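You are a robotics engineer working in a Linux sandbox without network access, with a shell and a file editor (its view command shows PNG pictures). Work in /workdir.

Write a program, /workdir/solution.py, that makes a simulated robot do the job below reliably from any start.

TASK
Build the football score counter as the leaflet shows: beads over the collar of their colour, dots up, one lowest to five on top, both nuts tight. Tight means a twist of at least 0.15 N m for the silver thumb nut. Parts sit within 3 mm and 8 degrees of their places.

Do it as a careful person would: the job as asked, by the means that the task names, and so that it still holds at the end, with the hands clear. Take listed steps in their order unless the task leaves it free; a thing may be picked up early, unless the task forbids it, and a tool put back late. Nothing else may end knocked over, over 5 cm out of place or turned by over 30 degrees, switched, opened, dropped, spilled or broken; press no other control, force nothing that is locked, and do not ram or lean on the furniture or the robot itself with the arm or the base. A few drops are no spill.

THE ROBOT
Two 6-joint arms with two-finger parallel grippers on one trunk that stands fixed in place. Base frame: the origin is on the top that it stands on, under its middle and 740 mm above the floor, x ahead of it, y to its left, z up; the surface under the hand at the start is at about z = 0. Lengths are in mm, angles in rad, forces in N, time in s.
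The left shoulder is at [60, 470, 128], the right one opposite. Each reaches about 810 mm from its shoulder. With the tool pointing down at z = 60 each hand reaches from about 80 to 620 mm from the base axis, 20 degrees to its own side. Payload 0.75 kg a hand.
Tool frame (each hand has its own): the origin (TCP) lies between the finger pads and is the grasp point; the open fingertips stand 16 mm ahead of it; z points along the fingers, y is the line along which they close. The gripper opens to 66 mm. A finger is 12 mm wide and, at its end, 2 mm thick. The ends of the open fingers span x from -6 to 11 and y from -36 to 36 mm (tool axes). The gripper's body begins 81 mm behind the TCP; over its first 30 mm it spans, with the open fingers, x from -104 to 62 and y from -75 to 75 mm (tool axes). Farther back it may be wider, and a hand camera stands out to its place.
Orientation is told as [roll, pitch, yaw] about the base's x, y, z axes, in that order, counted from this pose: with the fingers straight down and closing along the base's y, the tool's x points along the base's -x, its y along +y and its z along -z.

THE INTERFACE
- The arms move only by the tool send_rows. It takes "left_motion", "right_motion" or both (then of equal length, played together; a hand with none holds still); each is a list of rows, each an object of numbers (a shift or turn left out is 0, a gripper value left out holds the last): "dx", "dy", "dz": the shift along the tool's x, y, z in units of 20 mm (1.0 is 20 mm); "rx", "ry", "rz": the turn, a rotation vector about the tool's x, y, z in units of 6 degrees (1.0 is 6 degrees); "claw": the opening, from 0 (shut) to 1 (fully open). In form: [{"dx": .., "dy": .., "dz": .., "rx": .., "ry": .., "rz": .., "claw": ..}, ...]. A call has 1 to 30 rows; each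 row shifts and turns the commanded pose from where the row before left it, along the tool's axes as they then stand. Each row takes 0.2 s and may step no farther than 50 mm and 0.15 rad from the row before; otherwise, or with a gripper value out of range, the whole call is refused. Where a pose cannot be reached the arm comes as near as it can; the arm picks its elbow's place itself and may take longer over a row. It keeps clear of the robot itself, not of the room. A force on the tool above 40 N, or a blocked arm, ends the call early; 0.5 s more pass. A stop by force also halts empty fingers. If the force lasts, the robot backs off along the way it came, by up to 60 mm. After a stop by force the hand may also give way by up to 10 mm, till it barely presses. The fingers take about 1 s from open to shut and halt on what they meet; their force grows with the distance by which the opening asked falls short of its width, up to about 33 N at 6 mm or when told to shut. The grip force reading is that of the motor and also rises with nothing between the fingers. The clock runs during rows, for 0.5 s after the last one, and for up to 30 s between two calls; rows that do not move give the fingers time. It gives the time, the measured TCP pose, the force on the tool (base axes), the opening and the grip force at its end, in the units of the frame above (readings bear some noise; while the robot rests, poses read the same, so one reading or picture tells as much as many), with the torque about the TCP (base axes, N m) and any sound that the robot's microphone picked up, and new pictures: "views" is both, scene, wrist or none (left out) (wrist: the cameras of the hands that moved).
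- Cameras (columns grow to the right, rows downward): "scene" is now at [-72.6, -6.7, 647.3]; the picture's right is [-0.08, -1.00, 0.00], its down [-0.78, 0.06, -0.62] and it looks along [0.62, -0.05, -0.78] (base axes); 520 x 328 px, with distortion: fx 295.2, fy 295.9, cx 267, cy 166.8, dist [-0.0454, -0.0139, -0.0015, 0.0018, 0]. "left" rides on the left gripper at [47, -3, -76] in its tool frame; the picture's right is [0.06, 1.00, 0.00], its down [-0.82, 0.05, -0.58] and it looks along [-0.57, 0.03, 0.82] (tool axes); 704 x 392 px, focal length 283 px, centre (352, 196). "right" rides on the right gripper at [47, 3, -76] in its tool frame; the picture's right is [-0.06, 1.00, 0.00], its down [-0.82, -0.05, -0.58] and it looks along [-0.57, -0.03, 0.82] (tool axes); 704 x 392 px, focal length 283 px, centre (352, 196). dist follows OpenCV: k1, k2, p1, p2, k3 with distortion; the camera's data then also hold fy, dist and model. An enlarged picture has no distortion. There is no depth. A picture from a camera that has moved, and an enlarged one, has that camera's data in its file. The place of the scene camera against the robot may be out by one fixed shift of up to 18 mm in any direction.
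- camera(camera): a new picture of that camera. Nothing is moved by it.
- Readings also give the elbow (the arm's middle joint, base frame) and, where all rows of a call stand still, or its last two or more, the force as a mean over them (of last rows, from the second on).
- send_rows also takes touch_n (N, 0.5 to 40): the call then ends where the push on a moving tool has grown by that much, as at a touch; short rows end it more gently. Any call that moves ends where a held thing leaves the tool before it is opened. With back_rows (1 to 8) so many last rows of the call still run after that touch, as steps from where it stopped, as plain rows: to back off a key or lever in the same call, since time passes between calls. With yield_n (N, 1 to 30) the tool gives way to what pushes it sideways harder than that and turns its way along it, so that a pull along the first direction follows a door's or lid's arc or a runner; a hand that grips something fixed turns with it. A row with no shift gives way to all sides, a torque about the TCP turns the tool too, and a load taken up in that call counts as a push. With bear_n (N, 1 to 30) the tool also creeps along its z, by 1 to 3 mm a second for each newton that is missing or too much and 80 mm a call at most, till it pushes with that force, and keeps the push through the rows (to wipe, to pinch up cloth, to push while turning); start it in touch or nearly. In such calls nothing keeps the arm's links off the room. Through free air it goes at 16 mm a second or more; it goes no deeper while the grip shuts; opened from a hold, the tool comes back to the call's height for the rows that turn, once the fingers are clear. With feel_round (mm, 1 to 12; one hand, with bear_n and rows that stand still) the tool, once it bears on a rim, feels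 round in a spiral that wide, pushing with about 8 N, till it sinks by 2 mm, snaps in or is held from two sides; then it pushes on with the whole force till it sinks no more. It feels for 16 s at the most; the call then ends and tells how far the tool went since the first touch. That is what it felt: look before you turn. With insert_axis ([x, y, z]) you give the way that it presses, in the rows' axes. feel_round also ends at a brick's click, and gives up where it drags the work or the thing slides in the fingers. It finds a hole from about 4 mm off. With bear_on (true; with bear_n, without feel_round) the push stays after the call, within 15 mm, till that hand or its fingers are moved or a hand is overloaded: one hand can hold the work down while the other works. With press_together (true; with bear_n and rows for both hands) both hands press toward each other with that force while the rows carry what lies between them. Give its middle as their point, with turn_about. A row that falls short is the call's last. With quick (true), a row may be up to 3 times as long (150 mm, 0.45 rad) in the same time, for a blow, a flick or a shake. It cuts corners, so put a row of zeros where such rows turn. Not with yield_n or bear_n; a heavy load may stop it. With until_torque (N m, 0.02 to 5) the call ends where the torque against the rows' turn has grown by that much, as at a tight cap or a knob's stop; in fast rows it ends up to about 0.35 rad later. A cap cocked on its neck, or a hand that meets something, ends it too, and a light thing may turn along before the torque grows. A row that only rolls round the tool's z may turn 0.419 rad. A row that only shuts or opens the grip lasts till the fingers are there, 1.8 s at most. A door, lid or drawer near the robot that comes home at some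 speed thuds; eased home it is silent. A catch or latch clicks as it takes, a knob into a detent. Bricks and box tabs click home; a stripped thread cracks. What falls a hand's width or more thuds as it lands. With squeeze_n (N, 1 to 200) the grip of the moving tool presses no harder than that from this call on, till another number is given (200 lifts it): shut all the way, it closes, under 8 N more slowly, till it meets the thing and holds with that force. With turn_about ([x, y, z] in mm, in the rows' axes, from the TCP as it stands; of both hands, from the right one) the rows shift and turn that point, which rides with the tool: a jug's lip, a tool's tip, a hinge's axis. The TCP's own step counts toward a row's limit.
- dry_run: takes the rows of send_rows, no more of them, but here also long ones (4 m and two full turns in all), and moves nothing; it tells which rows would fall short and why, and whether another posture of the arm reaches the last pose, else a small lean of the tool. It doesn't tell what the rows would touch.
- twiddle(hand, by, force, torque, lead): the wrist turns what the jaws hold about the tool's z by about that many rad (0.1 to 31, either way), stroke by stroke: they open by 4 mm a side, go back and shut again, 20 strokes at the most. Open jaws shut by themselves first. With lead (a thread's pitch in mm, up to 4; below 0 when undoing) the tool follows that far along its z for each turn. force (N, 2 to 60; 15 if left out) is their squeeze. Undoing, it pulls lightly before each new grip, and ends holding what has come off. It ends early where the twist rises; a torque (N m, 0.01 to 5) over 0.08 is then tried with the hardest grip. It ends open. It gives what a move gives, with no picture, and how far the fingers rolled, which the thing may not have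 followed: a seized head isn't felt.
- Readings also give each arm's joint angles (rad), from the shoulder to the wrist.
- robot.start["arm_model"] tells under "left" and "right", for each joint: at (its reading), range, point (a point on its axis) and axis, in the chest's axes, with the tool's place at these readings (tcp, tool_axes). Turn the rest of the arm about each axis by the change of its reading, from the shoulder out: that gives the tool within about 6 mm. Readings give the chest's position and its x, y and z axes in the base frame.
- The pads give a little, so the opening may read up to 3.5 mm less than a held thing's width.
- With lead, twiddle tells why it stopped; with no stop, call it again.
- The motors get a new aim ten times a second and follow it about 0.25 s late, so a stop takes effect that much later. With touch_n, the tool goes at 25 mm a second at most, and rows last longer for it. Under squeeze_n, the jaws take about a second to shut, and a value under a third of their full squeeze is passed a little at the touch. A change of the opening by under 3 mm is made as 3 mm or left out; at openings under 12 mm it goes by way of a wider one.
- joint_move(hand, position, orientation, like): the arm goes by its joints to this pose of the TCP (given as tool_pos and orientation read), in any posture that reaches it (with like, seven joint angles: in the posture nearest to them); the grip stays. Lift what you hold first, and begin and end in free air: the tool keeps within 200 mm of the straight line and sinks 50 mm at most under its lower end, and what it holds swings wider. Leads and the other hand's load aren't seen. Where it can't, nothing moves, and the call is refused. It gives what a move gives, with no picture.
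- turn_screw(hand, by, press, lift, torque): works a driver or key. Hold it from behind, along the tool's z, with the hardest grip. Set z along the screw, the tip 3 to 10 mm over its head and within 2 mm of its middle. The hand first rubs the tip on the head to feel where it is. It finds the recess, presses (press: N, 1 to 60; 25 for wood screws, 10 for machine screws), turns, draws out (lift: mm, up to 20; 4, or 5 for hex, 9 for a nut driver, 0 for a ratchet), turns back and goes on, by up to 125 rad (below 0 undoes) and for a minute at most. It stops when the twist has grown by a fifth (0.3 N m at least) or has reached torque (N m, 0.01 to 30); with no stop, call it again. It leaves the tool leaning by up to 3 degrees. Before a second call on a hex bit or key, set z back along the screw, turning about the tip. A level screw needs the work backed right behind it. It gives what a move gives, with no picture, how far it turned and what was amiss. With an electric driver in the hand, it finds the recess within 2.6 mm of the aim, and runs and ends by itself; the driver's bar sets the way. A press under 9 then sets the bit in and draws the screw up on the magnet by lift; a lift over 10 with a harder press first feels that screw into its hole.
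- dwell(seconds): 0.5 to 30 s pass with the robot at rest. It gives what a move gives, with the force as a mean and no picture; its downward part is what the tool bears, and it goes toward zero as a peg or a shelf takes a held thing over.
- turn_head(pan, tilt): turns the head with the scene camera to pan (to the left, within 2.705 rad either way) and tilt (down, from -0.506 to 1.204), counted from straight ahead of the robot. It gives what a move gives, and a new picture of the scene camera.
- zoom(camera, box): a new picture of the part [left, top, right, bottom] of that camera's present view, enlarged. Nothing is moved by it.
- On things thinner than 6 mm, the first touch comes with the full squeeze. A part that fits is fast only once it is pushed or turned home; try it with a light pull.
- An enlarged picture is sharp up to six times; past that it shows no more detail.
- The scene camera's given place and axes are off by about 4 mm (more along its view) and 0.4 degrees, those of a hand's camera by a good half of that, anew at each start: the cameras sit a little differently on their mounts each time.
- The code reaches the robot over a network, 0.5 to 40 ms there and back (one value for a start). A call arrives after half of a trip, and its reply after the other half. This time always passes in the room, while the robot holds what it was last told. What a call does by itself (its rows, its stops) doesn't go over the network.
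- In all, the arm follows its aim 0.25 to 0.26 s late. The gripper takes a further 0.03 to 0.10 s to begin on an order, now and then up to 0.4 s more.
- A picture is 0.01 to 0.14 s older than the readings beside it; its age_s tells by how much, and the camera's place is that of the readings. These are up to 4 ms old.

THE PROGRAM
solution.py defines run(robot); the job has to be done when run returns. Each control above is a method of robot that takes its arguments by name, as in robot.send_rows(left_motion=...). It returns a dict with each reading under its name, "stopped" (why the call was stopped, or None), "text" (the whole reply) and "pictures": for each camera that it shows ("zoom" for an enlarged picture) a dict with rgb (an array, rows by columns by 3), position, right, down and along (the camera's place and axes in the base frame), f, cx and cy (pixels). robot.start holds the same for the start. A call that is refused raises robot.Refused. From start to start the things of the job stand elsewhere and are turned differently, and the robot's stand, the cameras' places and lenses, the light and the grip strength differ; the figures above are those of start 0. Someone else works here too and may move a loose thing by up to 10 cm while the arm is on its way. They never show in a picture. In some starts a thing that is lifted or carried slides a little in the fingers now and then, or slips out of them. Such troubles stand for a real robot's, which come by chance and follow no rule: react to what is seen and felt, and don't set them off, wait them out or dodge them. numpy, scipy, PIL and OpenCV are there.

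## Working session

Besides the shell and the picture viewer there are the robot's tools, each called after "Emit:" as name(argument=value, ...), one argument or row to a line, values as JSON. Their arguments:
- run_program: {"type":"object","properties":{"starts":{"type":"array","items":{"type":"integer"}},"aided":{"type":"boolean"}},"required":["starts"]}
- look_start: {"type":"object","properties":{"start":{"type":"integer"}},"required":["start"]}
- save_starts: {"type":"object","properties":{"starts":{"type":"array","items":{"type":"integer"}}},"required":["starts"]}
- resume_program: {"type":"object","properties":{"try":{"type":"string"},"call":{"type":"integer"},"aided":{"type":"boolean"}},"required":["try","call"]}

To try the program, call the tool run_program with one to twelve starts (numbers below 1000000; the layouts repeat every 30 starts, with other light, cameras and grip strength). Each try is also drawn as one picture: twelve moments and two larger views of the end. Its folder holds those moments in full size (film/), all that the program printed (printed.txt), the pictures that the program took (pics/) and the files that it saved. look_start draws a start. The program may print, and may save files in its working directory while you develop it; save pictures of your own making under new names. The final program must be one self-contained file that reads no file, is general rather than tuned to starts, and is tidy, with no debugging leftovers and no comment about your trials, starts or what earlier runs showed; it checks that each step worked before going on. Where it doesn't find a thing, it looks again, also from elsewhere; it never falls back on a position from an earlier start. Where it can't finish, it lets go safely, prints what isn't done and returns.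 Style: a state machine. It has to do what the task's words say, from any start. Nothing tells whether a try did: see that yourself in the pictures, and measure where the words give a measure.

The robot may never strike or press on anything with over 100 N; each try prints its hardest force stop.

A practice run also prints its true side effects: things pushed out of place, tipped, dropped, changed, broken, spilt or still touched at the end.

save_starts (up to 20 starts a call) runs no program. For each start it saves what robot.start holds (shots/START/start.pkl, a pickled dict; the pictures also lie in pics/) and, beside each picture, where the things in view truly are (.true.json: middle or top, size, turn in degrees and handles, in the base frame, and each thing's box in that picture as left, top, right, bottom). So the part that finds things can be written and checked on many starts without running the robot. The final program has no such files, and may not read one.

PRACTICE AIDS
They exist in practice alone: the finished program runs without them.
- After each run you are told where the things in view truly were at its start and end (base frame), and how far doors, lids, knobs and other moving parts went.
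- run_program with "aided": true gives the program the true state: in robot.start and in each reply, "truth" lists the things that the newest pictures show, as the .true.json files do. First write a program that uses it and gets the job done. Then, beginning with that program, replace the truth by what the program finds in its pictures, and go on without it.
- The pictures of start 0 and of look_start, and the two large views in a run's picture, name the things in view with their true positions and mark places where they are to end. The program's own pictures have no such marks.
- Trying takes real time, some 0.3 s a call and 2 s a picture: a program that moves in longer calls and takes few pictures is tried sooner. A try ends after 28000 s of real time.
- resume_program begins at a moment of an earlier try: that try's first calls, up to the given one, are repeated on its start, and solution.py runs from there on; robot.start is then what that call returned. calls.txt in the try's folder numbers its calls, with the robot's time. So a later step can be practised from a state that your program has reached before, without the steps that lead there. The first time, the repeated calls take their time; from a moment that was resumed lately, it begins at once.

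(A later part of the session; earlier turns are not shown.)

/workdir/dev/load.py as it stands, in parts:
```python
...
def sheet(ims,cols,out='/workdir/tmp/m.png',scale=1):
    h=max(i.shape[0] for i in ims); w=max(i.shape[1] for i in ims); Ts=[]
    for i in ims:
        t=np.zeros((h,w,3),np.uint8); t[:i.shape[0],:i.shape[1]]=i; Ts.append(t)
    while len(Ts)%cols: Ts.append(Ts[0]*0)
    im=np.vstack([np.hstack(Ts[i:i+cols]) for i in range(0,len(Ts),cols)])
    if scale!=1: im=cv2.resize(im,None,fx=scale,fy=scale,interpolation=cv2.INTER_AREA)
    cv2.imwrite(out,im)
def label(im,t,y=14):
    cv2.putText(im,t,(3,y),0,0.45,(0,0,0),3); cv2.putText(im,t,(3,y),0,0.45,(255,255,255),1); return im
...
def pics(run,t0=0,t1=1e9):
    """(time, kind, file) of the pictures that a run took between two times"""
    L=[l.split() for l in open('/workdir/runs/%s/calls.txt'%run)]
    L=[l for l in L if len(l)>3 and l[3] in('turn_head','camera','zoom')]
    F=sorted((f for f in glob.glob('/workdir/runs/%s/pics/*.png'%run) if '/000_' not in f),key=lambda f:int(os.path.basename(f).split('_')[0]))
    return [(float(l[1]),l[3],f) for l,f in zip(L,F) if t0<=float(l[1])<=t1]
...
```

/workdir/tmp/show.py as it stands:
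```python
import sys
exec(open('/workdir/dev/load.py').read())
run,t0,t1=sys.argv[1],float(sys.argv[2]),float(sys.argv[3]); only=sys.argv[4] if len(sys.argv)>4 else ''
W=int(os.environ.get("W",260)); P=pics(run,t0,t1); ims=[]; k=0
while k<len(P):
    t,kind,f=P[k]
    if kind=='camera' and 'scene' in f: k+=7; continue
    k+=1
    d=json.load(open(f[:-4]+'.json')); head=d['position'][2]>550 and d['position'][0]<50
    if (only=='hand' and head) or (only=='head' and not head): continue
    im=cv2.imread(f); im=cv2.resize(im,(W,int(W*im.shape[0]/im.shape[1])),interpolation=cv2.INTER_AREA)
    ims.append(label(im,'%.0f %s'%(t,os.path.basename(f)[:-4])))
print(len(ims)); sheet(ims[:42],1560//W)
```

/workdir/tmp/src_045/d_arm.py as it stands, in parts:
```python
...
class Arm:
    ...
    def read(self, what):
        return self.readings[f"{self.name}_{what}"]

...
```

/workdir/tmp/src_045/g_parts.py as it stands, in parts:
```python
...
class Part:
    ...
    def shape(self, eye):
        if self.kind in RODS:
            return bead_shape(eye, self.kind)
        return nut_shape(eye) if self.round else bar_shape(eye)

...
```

View /workdir/tmp/m.png

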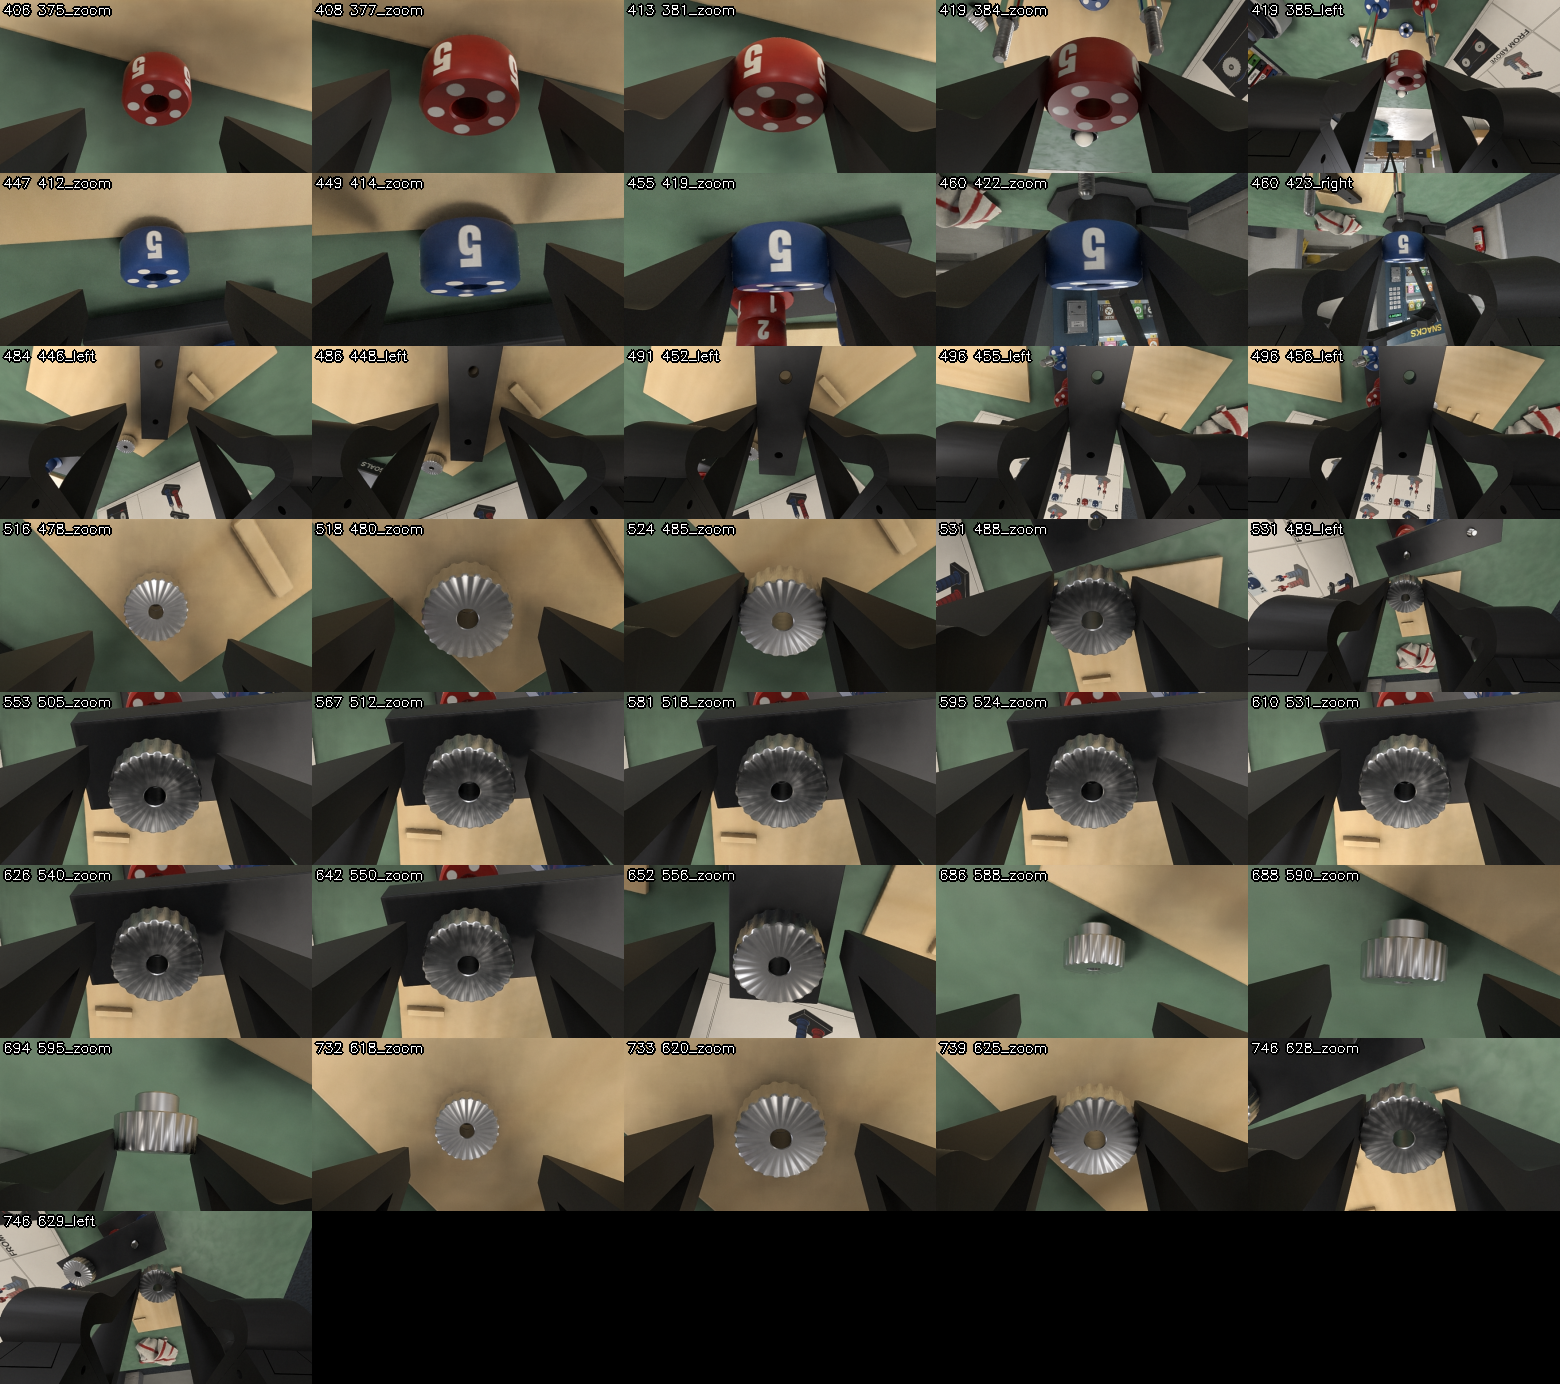

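```bash
cd /workdir && cat > tmp/t33.py <<'E'
exec(open('/workdir/dev/load.py').read())
run='045_start437'
ims=[]
for f in ['00_0s','03_140s','04_198s','05_291s','06_398s','07_506s']:
    im=cv2.imread('runs/%s/film/%s.png'%(run,f)); im=cv2.resize(im,(780,int(780*im.shape[0]/im.shape[1])),interpolation=cv2.INTER_CUBIC)
    ims.append(label(im,f))
sheet(ims,2)
E
python tmp/t33.py; cp tmp/m.png tmp/m_a.png; W=260 python tmp/show.py 045_start437 60 400 hand; cp tmp/m.png tmp/m_b.png
```

```text
42
```

View /workdir/tmp/m_a.png

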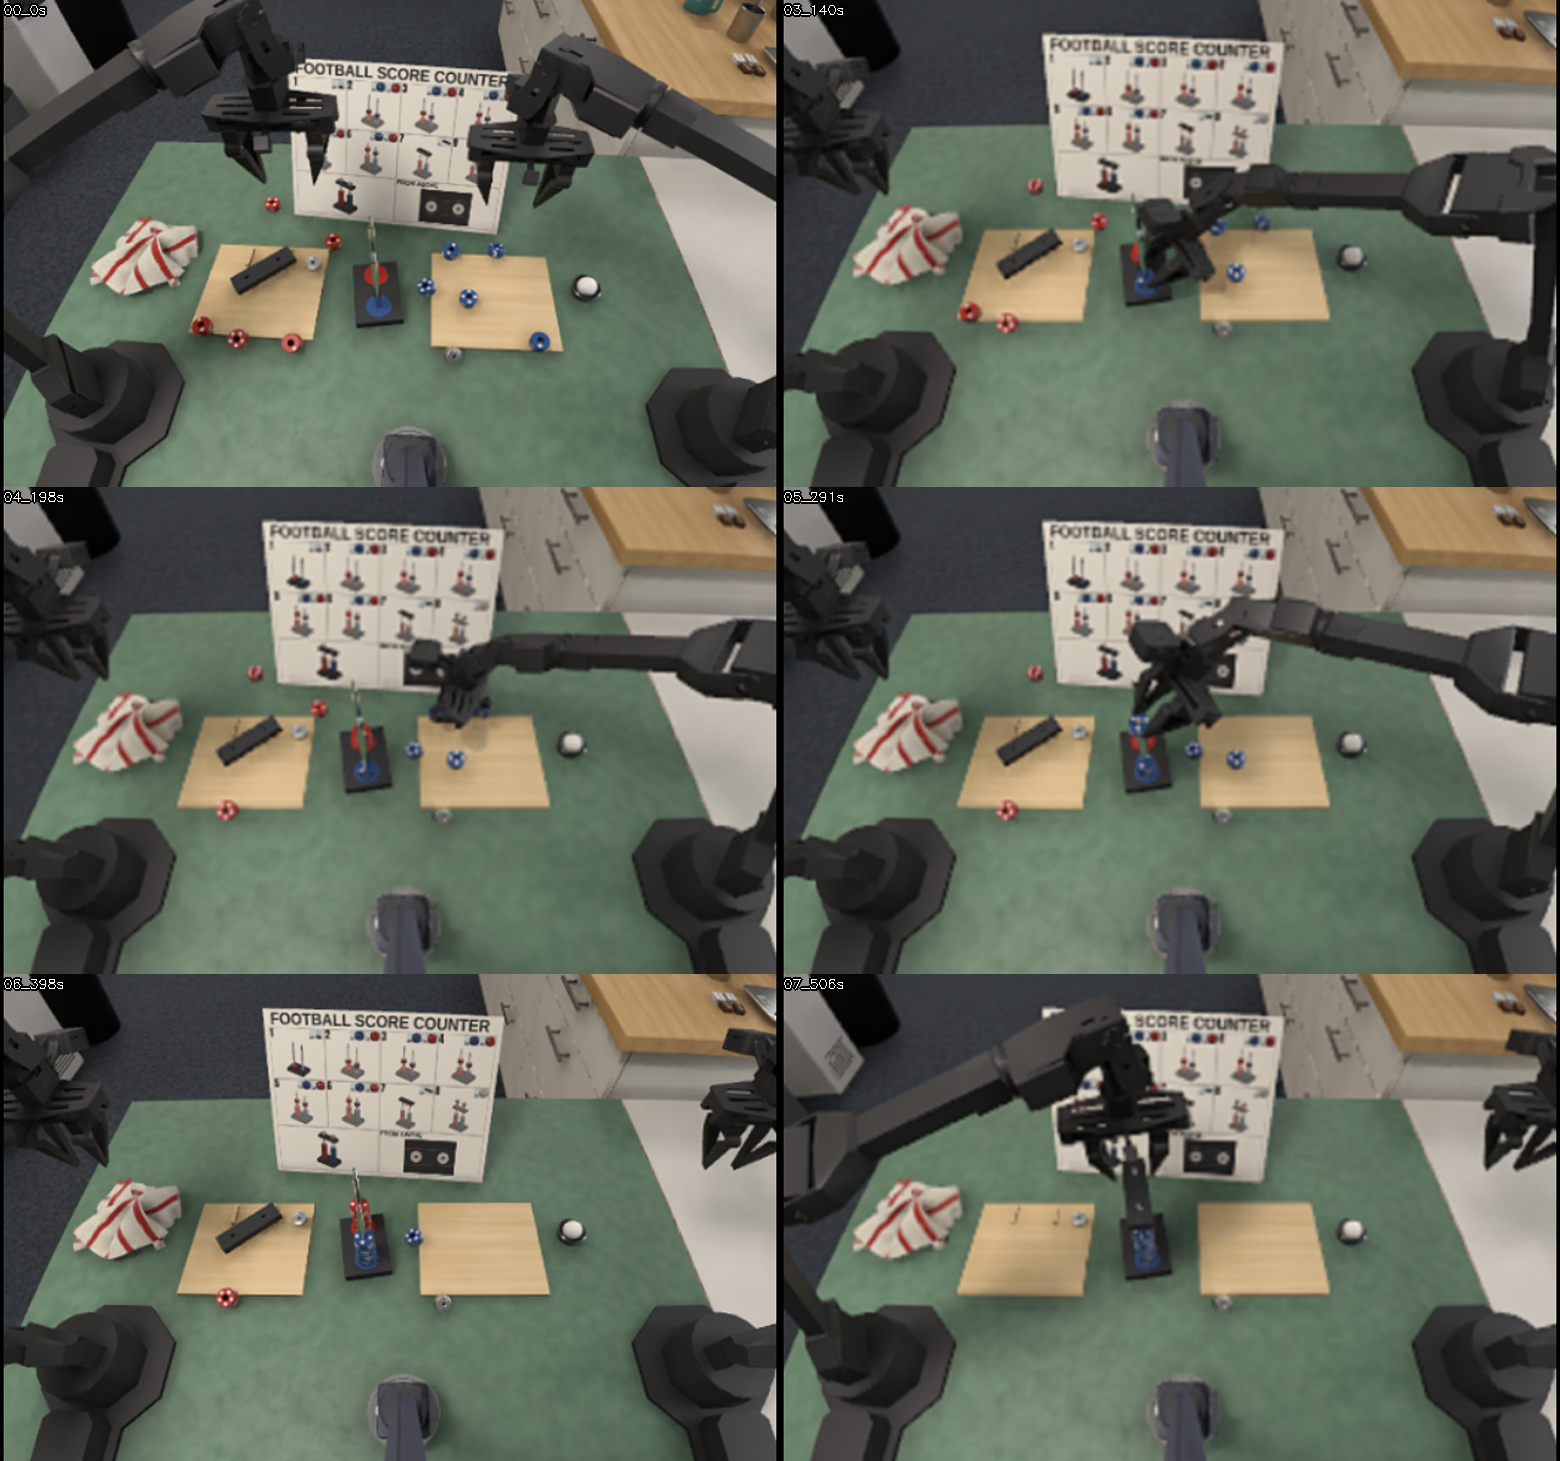

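View /workdir/tmp/m_b.png

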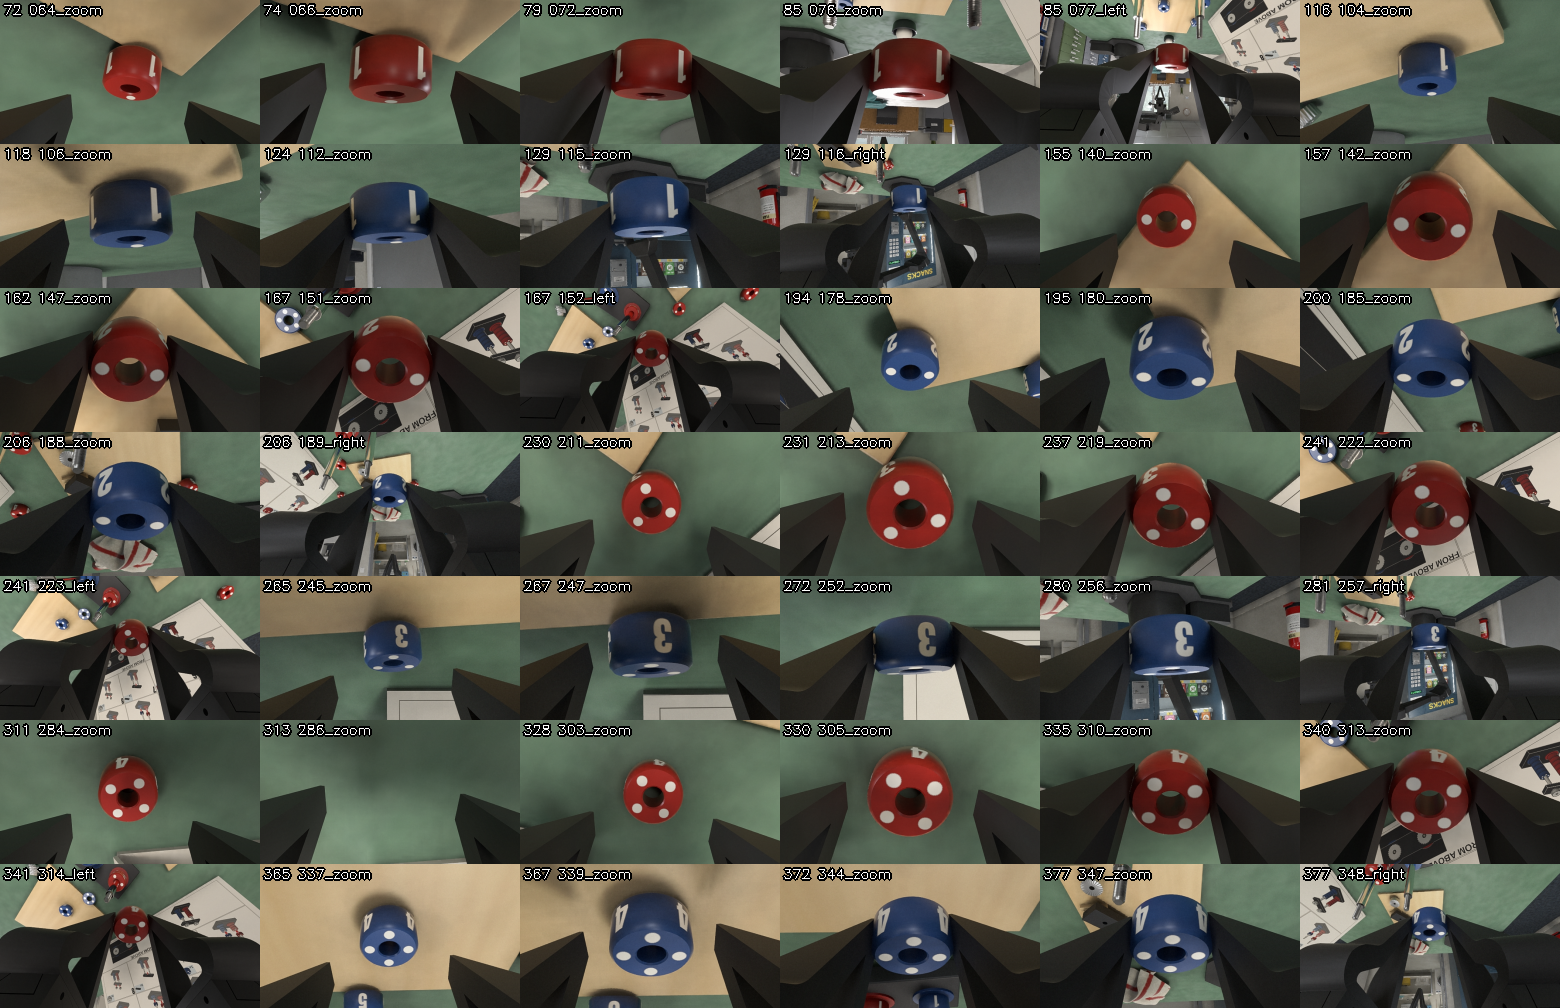

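```bash
cd /workdir && cat dev/load.py | head -60; sed -n 1,5p runs/045_start437/calls.txt; grep -n "camera(\|zoom(" solution.py
```

```text
import glob,json,pickle,os,sys,cv2,numpy as np
PIXEL_SHIFT=0.5
for _f in sorted(glob.glob('/workdir/src/*.py')): exec(compile(open(_f).read(),_f,'exec'))
def shot(png):
    d=json.load(open(png[:-4]+'.json')); d={k:(np.array(v) if isinstance(v,list) else v) for k,v in d.items()}
    d['rgb']=cv2.imread(png)[:,:,::-1].copy(); return d
def draw(pic,fit,scale=1,im=None):
    if im is None: im=cv2.resize(pic.rgb[:,:,::-1].copy(),None,fx=scale,fy=scale,interpolation=cv2.INTER_CUBIC)
    px=pic.project(apply(fit.pose,fit.edges.points))
    for p,s in zip(px,fit.support):
        if abs(p).max()>5000: continue
        c=(128,128,128) if not np.isfinite(s) else (0,255,255) if s>.35 else (255,0,255)
        cv2.circle(im,tuple(np.rint(((p+.5)*scale-.5)*16).astype(int)),12,c,-1,cv2.LINE_AA,4)
    return im
def sheet(ims,cols,out='/workdir/tmp/m.png',scale=1):
    h=max(i.shape[0] for i in ims); w=max(i.shape[1] for i in ims); Ts=[]
    for i in ims:
        t=np.zeros((h,w,3),np.uint8); t[:i.shape[0],:i.shape[1]]=i; Ts.append(t)
    while len(Ts)%cols: Ts.append(Ts[0]*0)
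    im=np.vstack([np.hstack(Ts[i:i+cols]) for i in range(0,len(Ts),cols)])
    if scale!=1: im=cv2.resize(im,None,fx=scale,fy=scale,interpolation=cv2.INTER_AREA)
    cv2.imwrite(out,im)
def label(im,t,y=14):
    cv2.putText(im,t,(3,y),0,0.45,(0,0,0),3); cv2.putText(im,t,(3,y),0,0.45,(255,255,255),1); return im
np.set_printoptions(precision=2,suppress=True,linewidth=170)
def pics(run,t0=0,t1=1e9):
    """(time, kind, file) of the pictures that a run took between two times"""
    L=[l.split() for l in open('/workdir/runs/%s/calls.txt'%run)]
    L=[l for l in L if len(l)>3 and l[3] in('turn_head','camera','zoom')]
    F=sorted((f for f in glob.glob('/workdir/runs/%s/pics/*.png'%run) if '/000_' not in f),key=lambda f:int(os.path.basename(f).split('_')[0]))
    return [(float(l[1]),l[3],f) for l,f in zip(L,F) if t0<=float(l[1])<=t1]
def head_shift(run):
    import re
    l=[l for l in open('/workdir/runs/%s/log.txt'%run) if l.startswith('  off')][-1]
    return np.array(re.search(r'shift \[(.*?)\]',l).group(1).split(),float)
def tiles(run,t):
    """TopView of the first survey after time t"""
    P=pics(run,t); k=next(i for i,p in enumerate(P) if p[1]=='camera' and 'scene' in p[2])
    ps=[Picture(shot(p[2])) for p in P[k:k+7]]
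    for p in ps: p.pose=shifted(p.pose,head_shift(run))
    return TopView(ps)
1 0.8 s joint_move
2 3.5 s send_rows
3 4.2 s joint_move
4 7.4 s send_rows
5 8.4 s turn_head
798:            shot = self.robot.camera(camera=self.name)["pictures"][self.name]
802:            shot = self.robot.zoom(camera=self.name, box=box)["pictures"]["zoom"]
1434:    def zoom(self, box):
1435:        return self.placed(self.robot.zoom(camera="scene", box=[float(v) for v in box])["pictures"]["zoom"])
1438:        return self.zoom(zoom_box(self.shot, apply(inv(shot_pose(self.shot)), at - self.shift), span))
1441:        self.shot = self.robot.camera(camera="scene")["pictures"]["scene"]
1444:        return TopView([whole] + [self.zoom(np.r_[corner, corner + whole.size / 3]) for corner in corners])
```

```bash
cd /workdir && cat > tmp/t34.py <<'E'
exec(open('/workdir/dev/load.py').read())
import sys
a,b=int(sys.argv[1]),int(sys.argv[2])
rows=[]
for n in range(a,b):
    run='045_start%d'%n; P=pics(run); ims=[]
    for k,(t,kind,f) in enumerate(P):
        if kind=='camera' and ('_left' in f or '_right' in f) and t>60 and k>0:
            pt,pk,pf=P[k-1]
            d=json.load(open(pf[:-4]+'.json')); head=d['position'][2]>550 and d['position'][0]<50
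            if t-pt<1.5 and not head:
                im=cv2.imread(f)[60:260,252:452]; im=cv2.resize(im,(86,86),interpolation=cv2.INTER_AREA)
                ims.append(label(im,'%d %.0f'%(n,t),12))
    print(n,len(ims))
    ims=ims[:18]
    while len(ims)<18: ims.append(np.zeros((86,86,3),np.uint8))
    rows+=ims
sheet(rows,18)
E
python tmp/t34.py 432 444
```

```text
432 13
433 14
434 14
435 15
436 13
437 13
438 14
439 13
440 13
441 13
442 13
443 13
```

View /workdir/tmp/m.png

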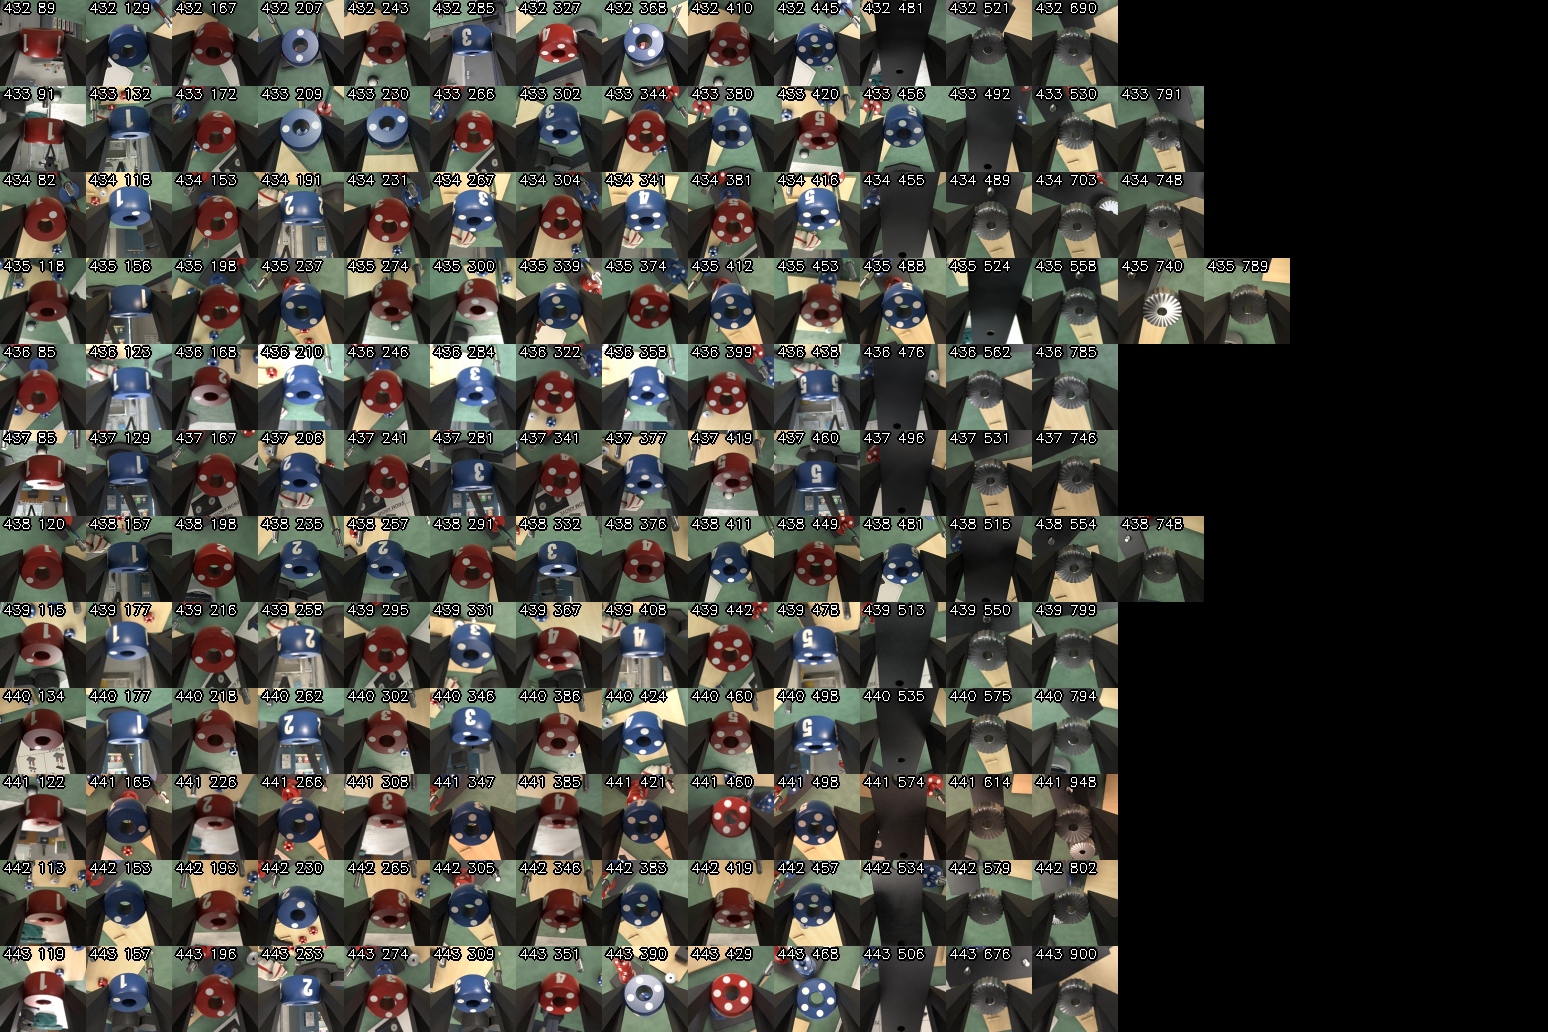

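```bash
cd /workdir && cat > tmp/t35.py <<'E'
exec(open('/workdir/dev/load.py').read())
def row(n,t0,t1,N=8,W=195):
    P=pics('045_start%d'%n,t0,t1); ims=[]; k=0; L=[]
    while k<len(P):
        t,kind,f=P[k]
        if kind=='camera' and 'scene' in f:
            k+=7; continue
        k+=1
        if kind=='turn_head': continue
        L.append((t,f))
    idx=np.unique(np.linspace(0,len(L)-1,min(N,len(L))).round().astype(int))
    for i in idx:
        t,f=L[i]; im=cv2.imread(f); im=cv2.resize(im,(W,int(W*im.shape[0]/im.shape[1])),interpolation=cv2.INTER_AREA)
        ims.append(label(im,'%d %.0f'%(n,t)))
    while len(ims)%8: ims.append(np.zeros((120,W,3),np.uint8))
    return ims
ims=row(433,208,245,16)+row(434,702,749,16)+row(435,273,315,16)+row(435,739,790,16)+row(438,234,272,16)
sheet(ims,8,'/workdir/tmp/m_a.png')
ims=row(443,505,677,32)+row(441,497,575,16)+row(441,780,949,32)
sheet(ims,8,'/workdir/tmp/m_b.png')
E
python tmp/t35.py
```

```text
(no output)
```

View /workdir/tmp/m_a.png

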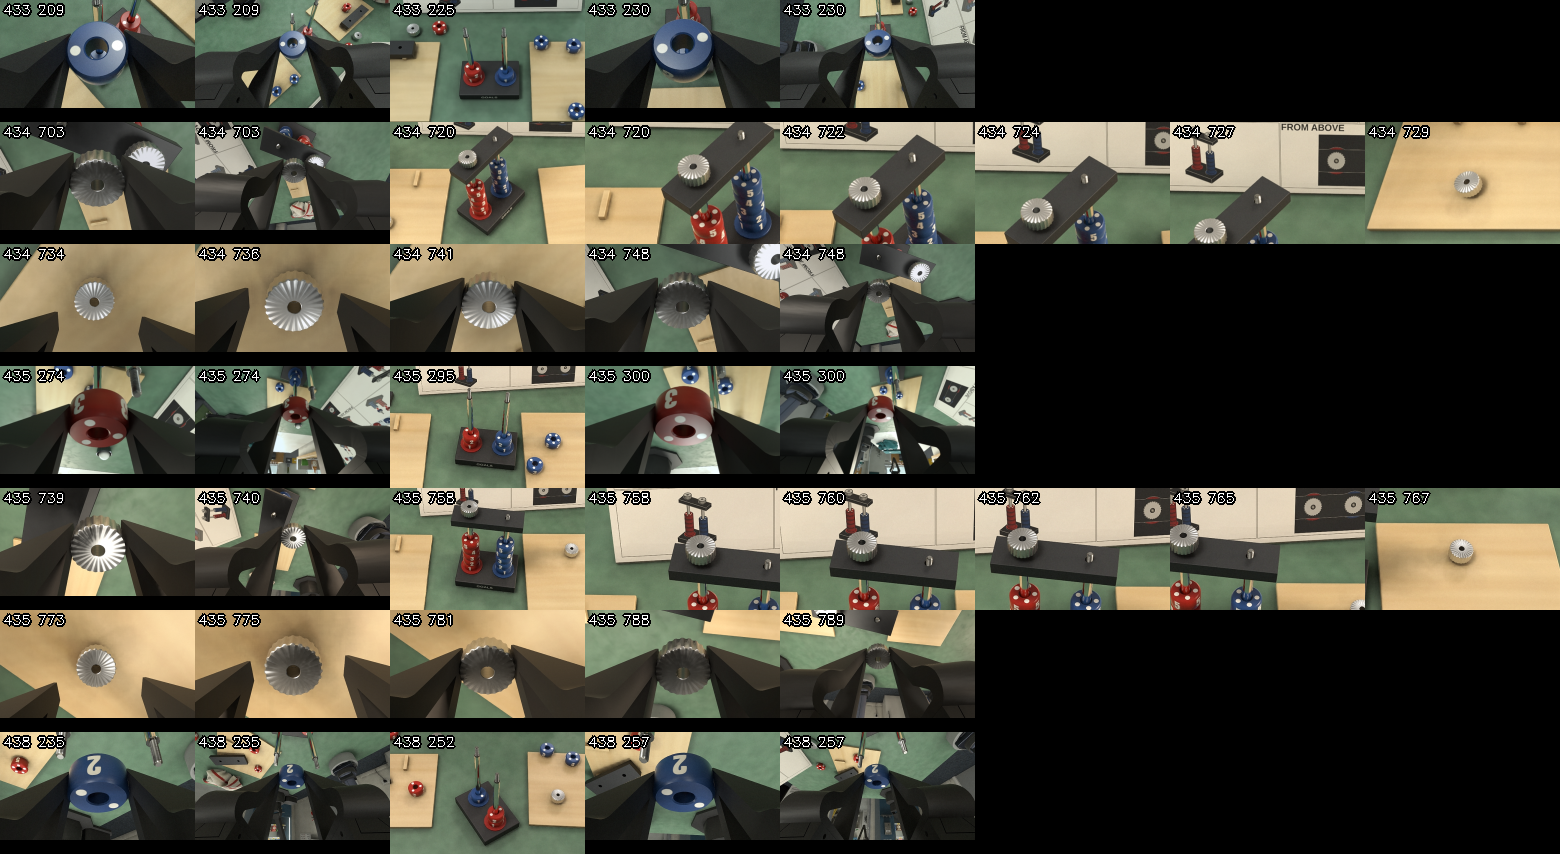

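View /workdir/tmp/m_b.png

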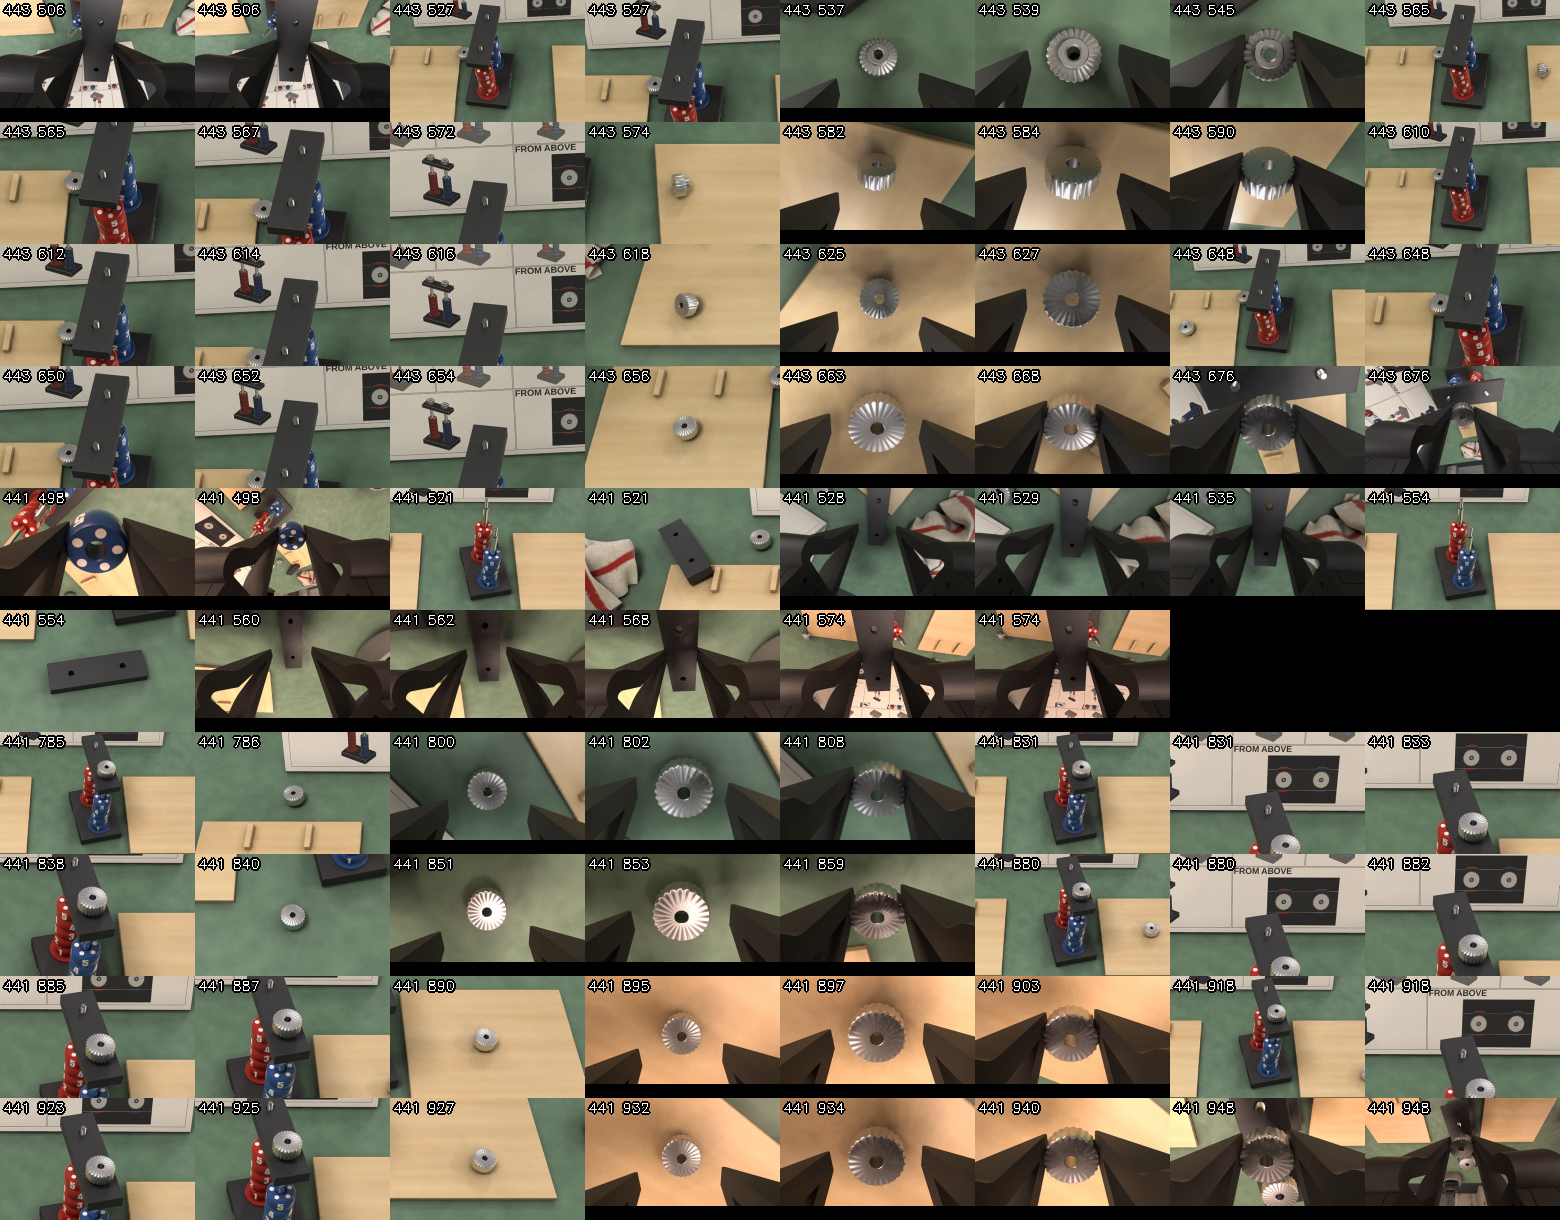

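```bash
cd /workdir && cat > tmp/t36.py <<'E'
exec(open('/workdir/dev/load.py').read())
run='045_start443'
P=pics(run,0,540); ims=[]
for t,kind,f in P:
    if kind=='camera' and 'scene' in f:
        im=cv2.imread(f)[110:300,90:430]; ims.append(label(cv2.resize(im,None,fx=1.5,fy=1.5,interpolation=cv2.INTER_CUBIC),'%.0f'%t))
print(len(ims)); sheet(ims[:15],3)
E
python tmp/t36.py
```

```text
15
```

View /workdir/tmp/m.png

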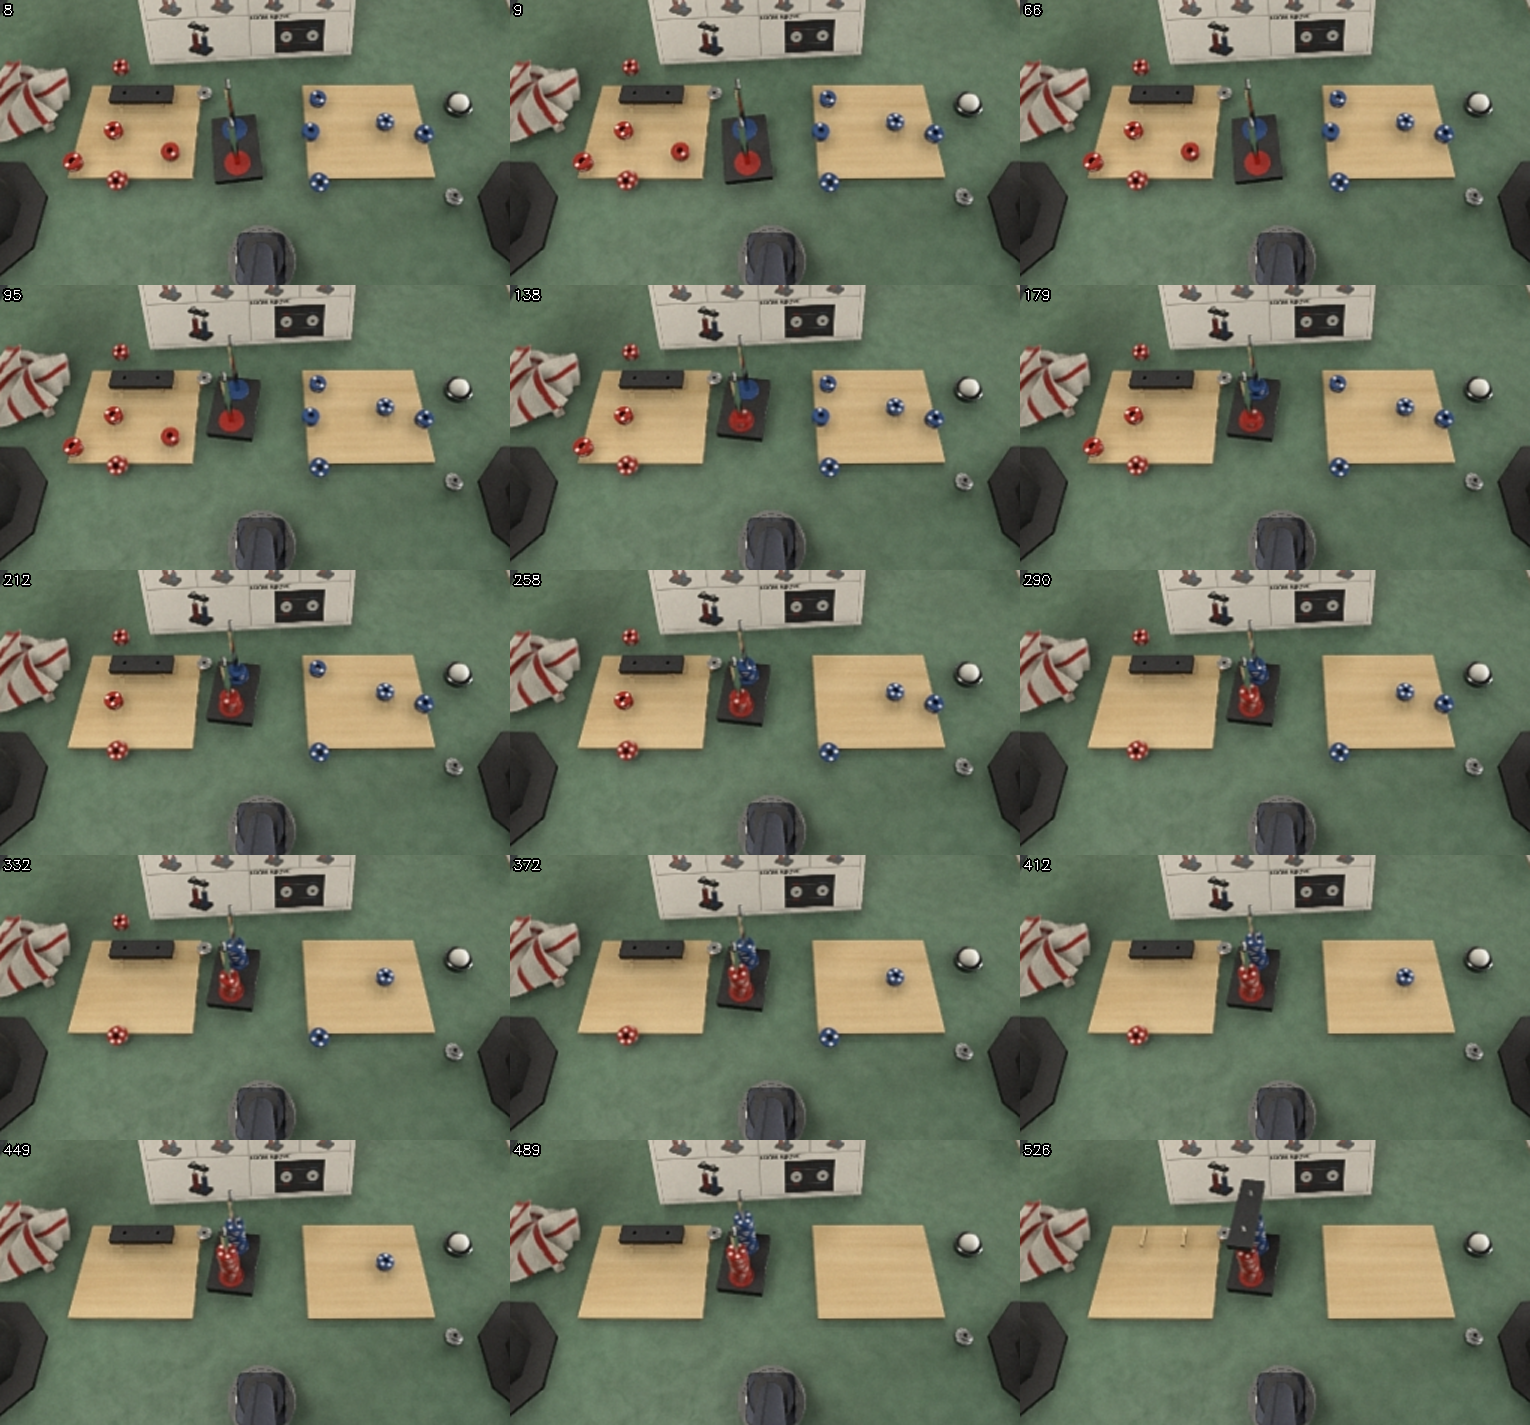

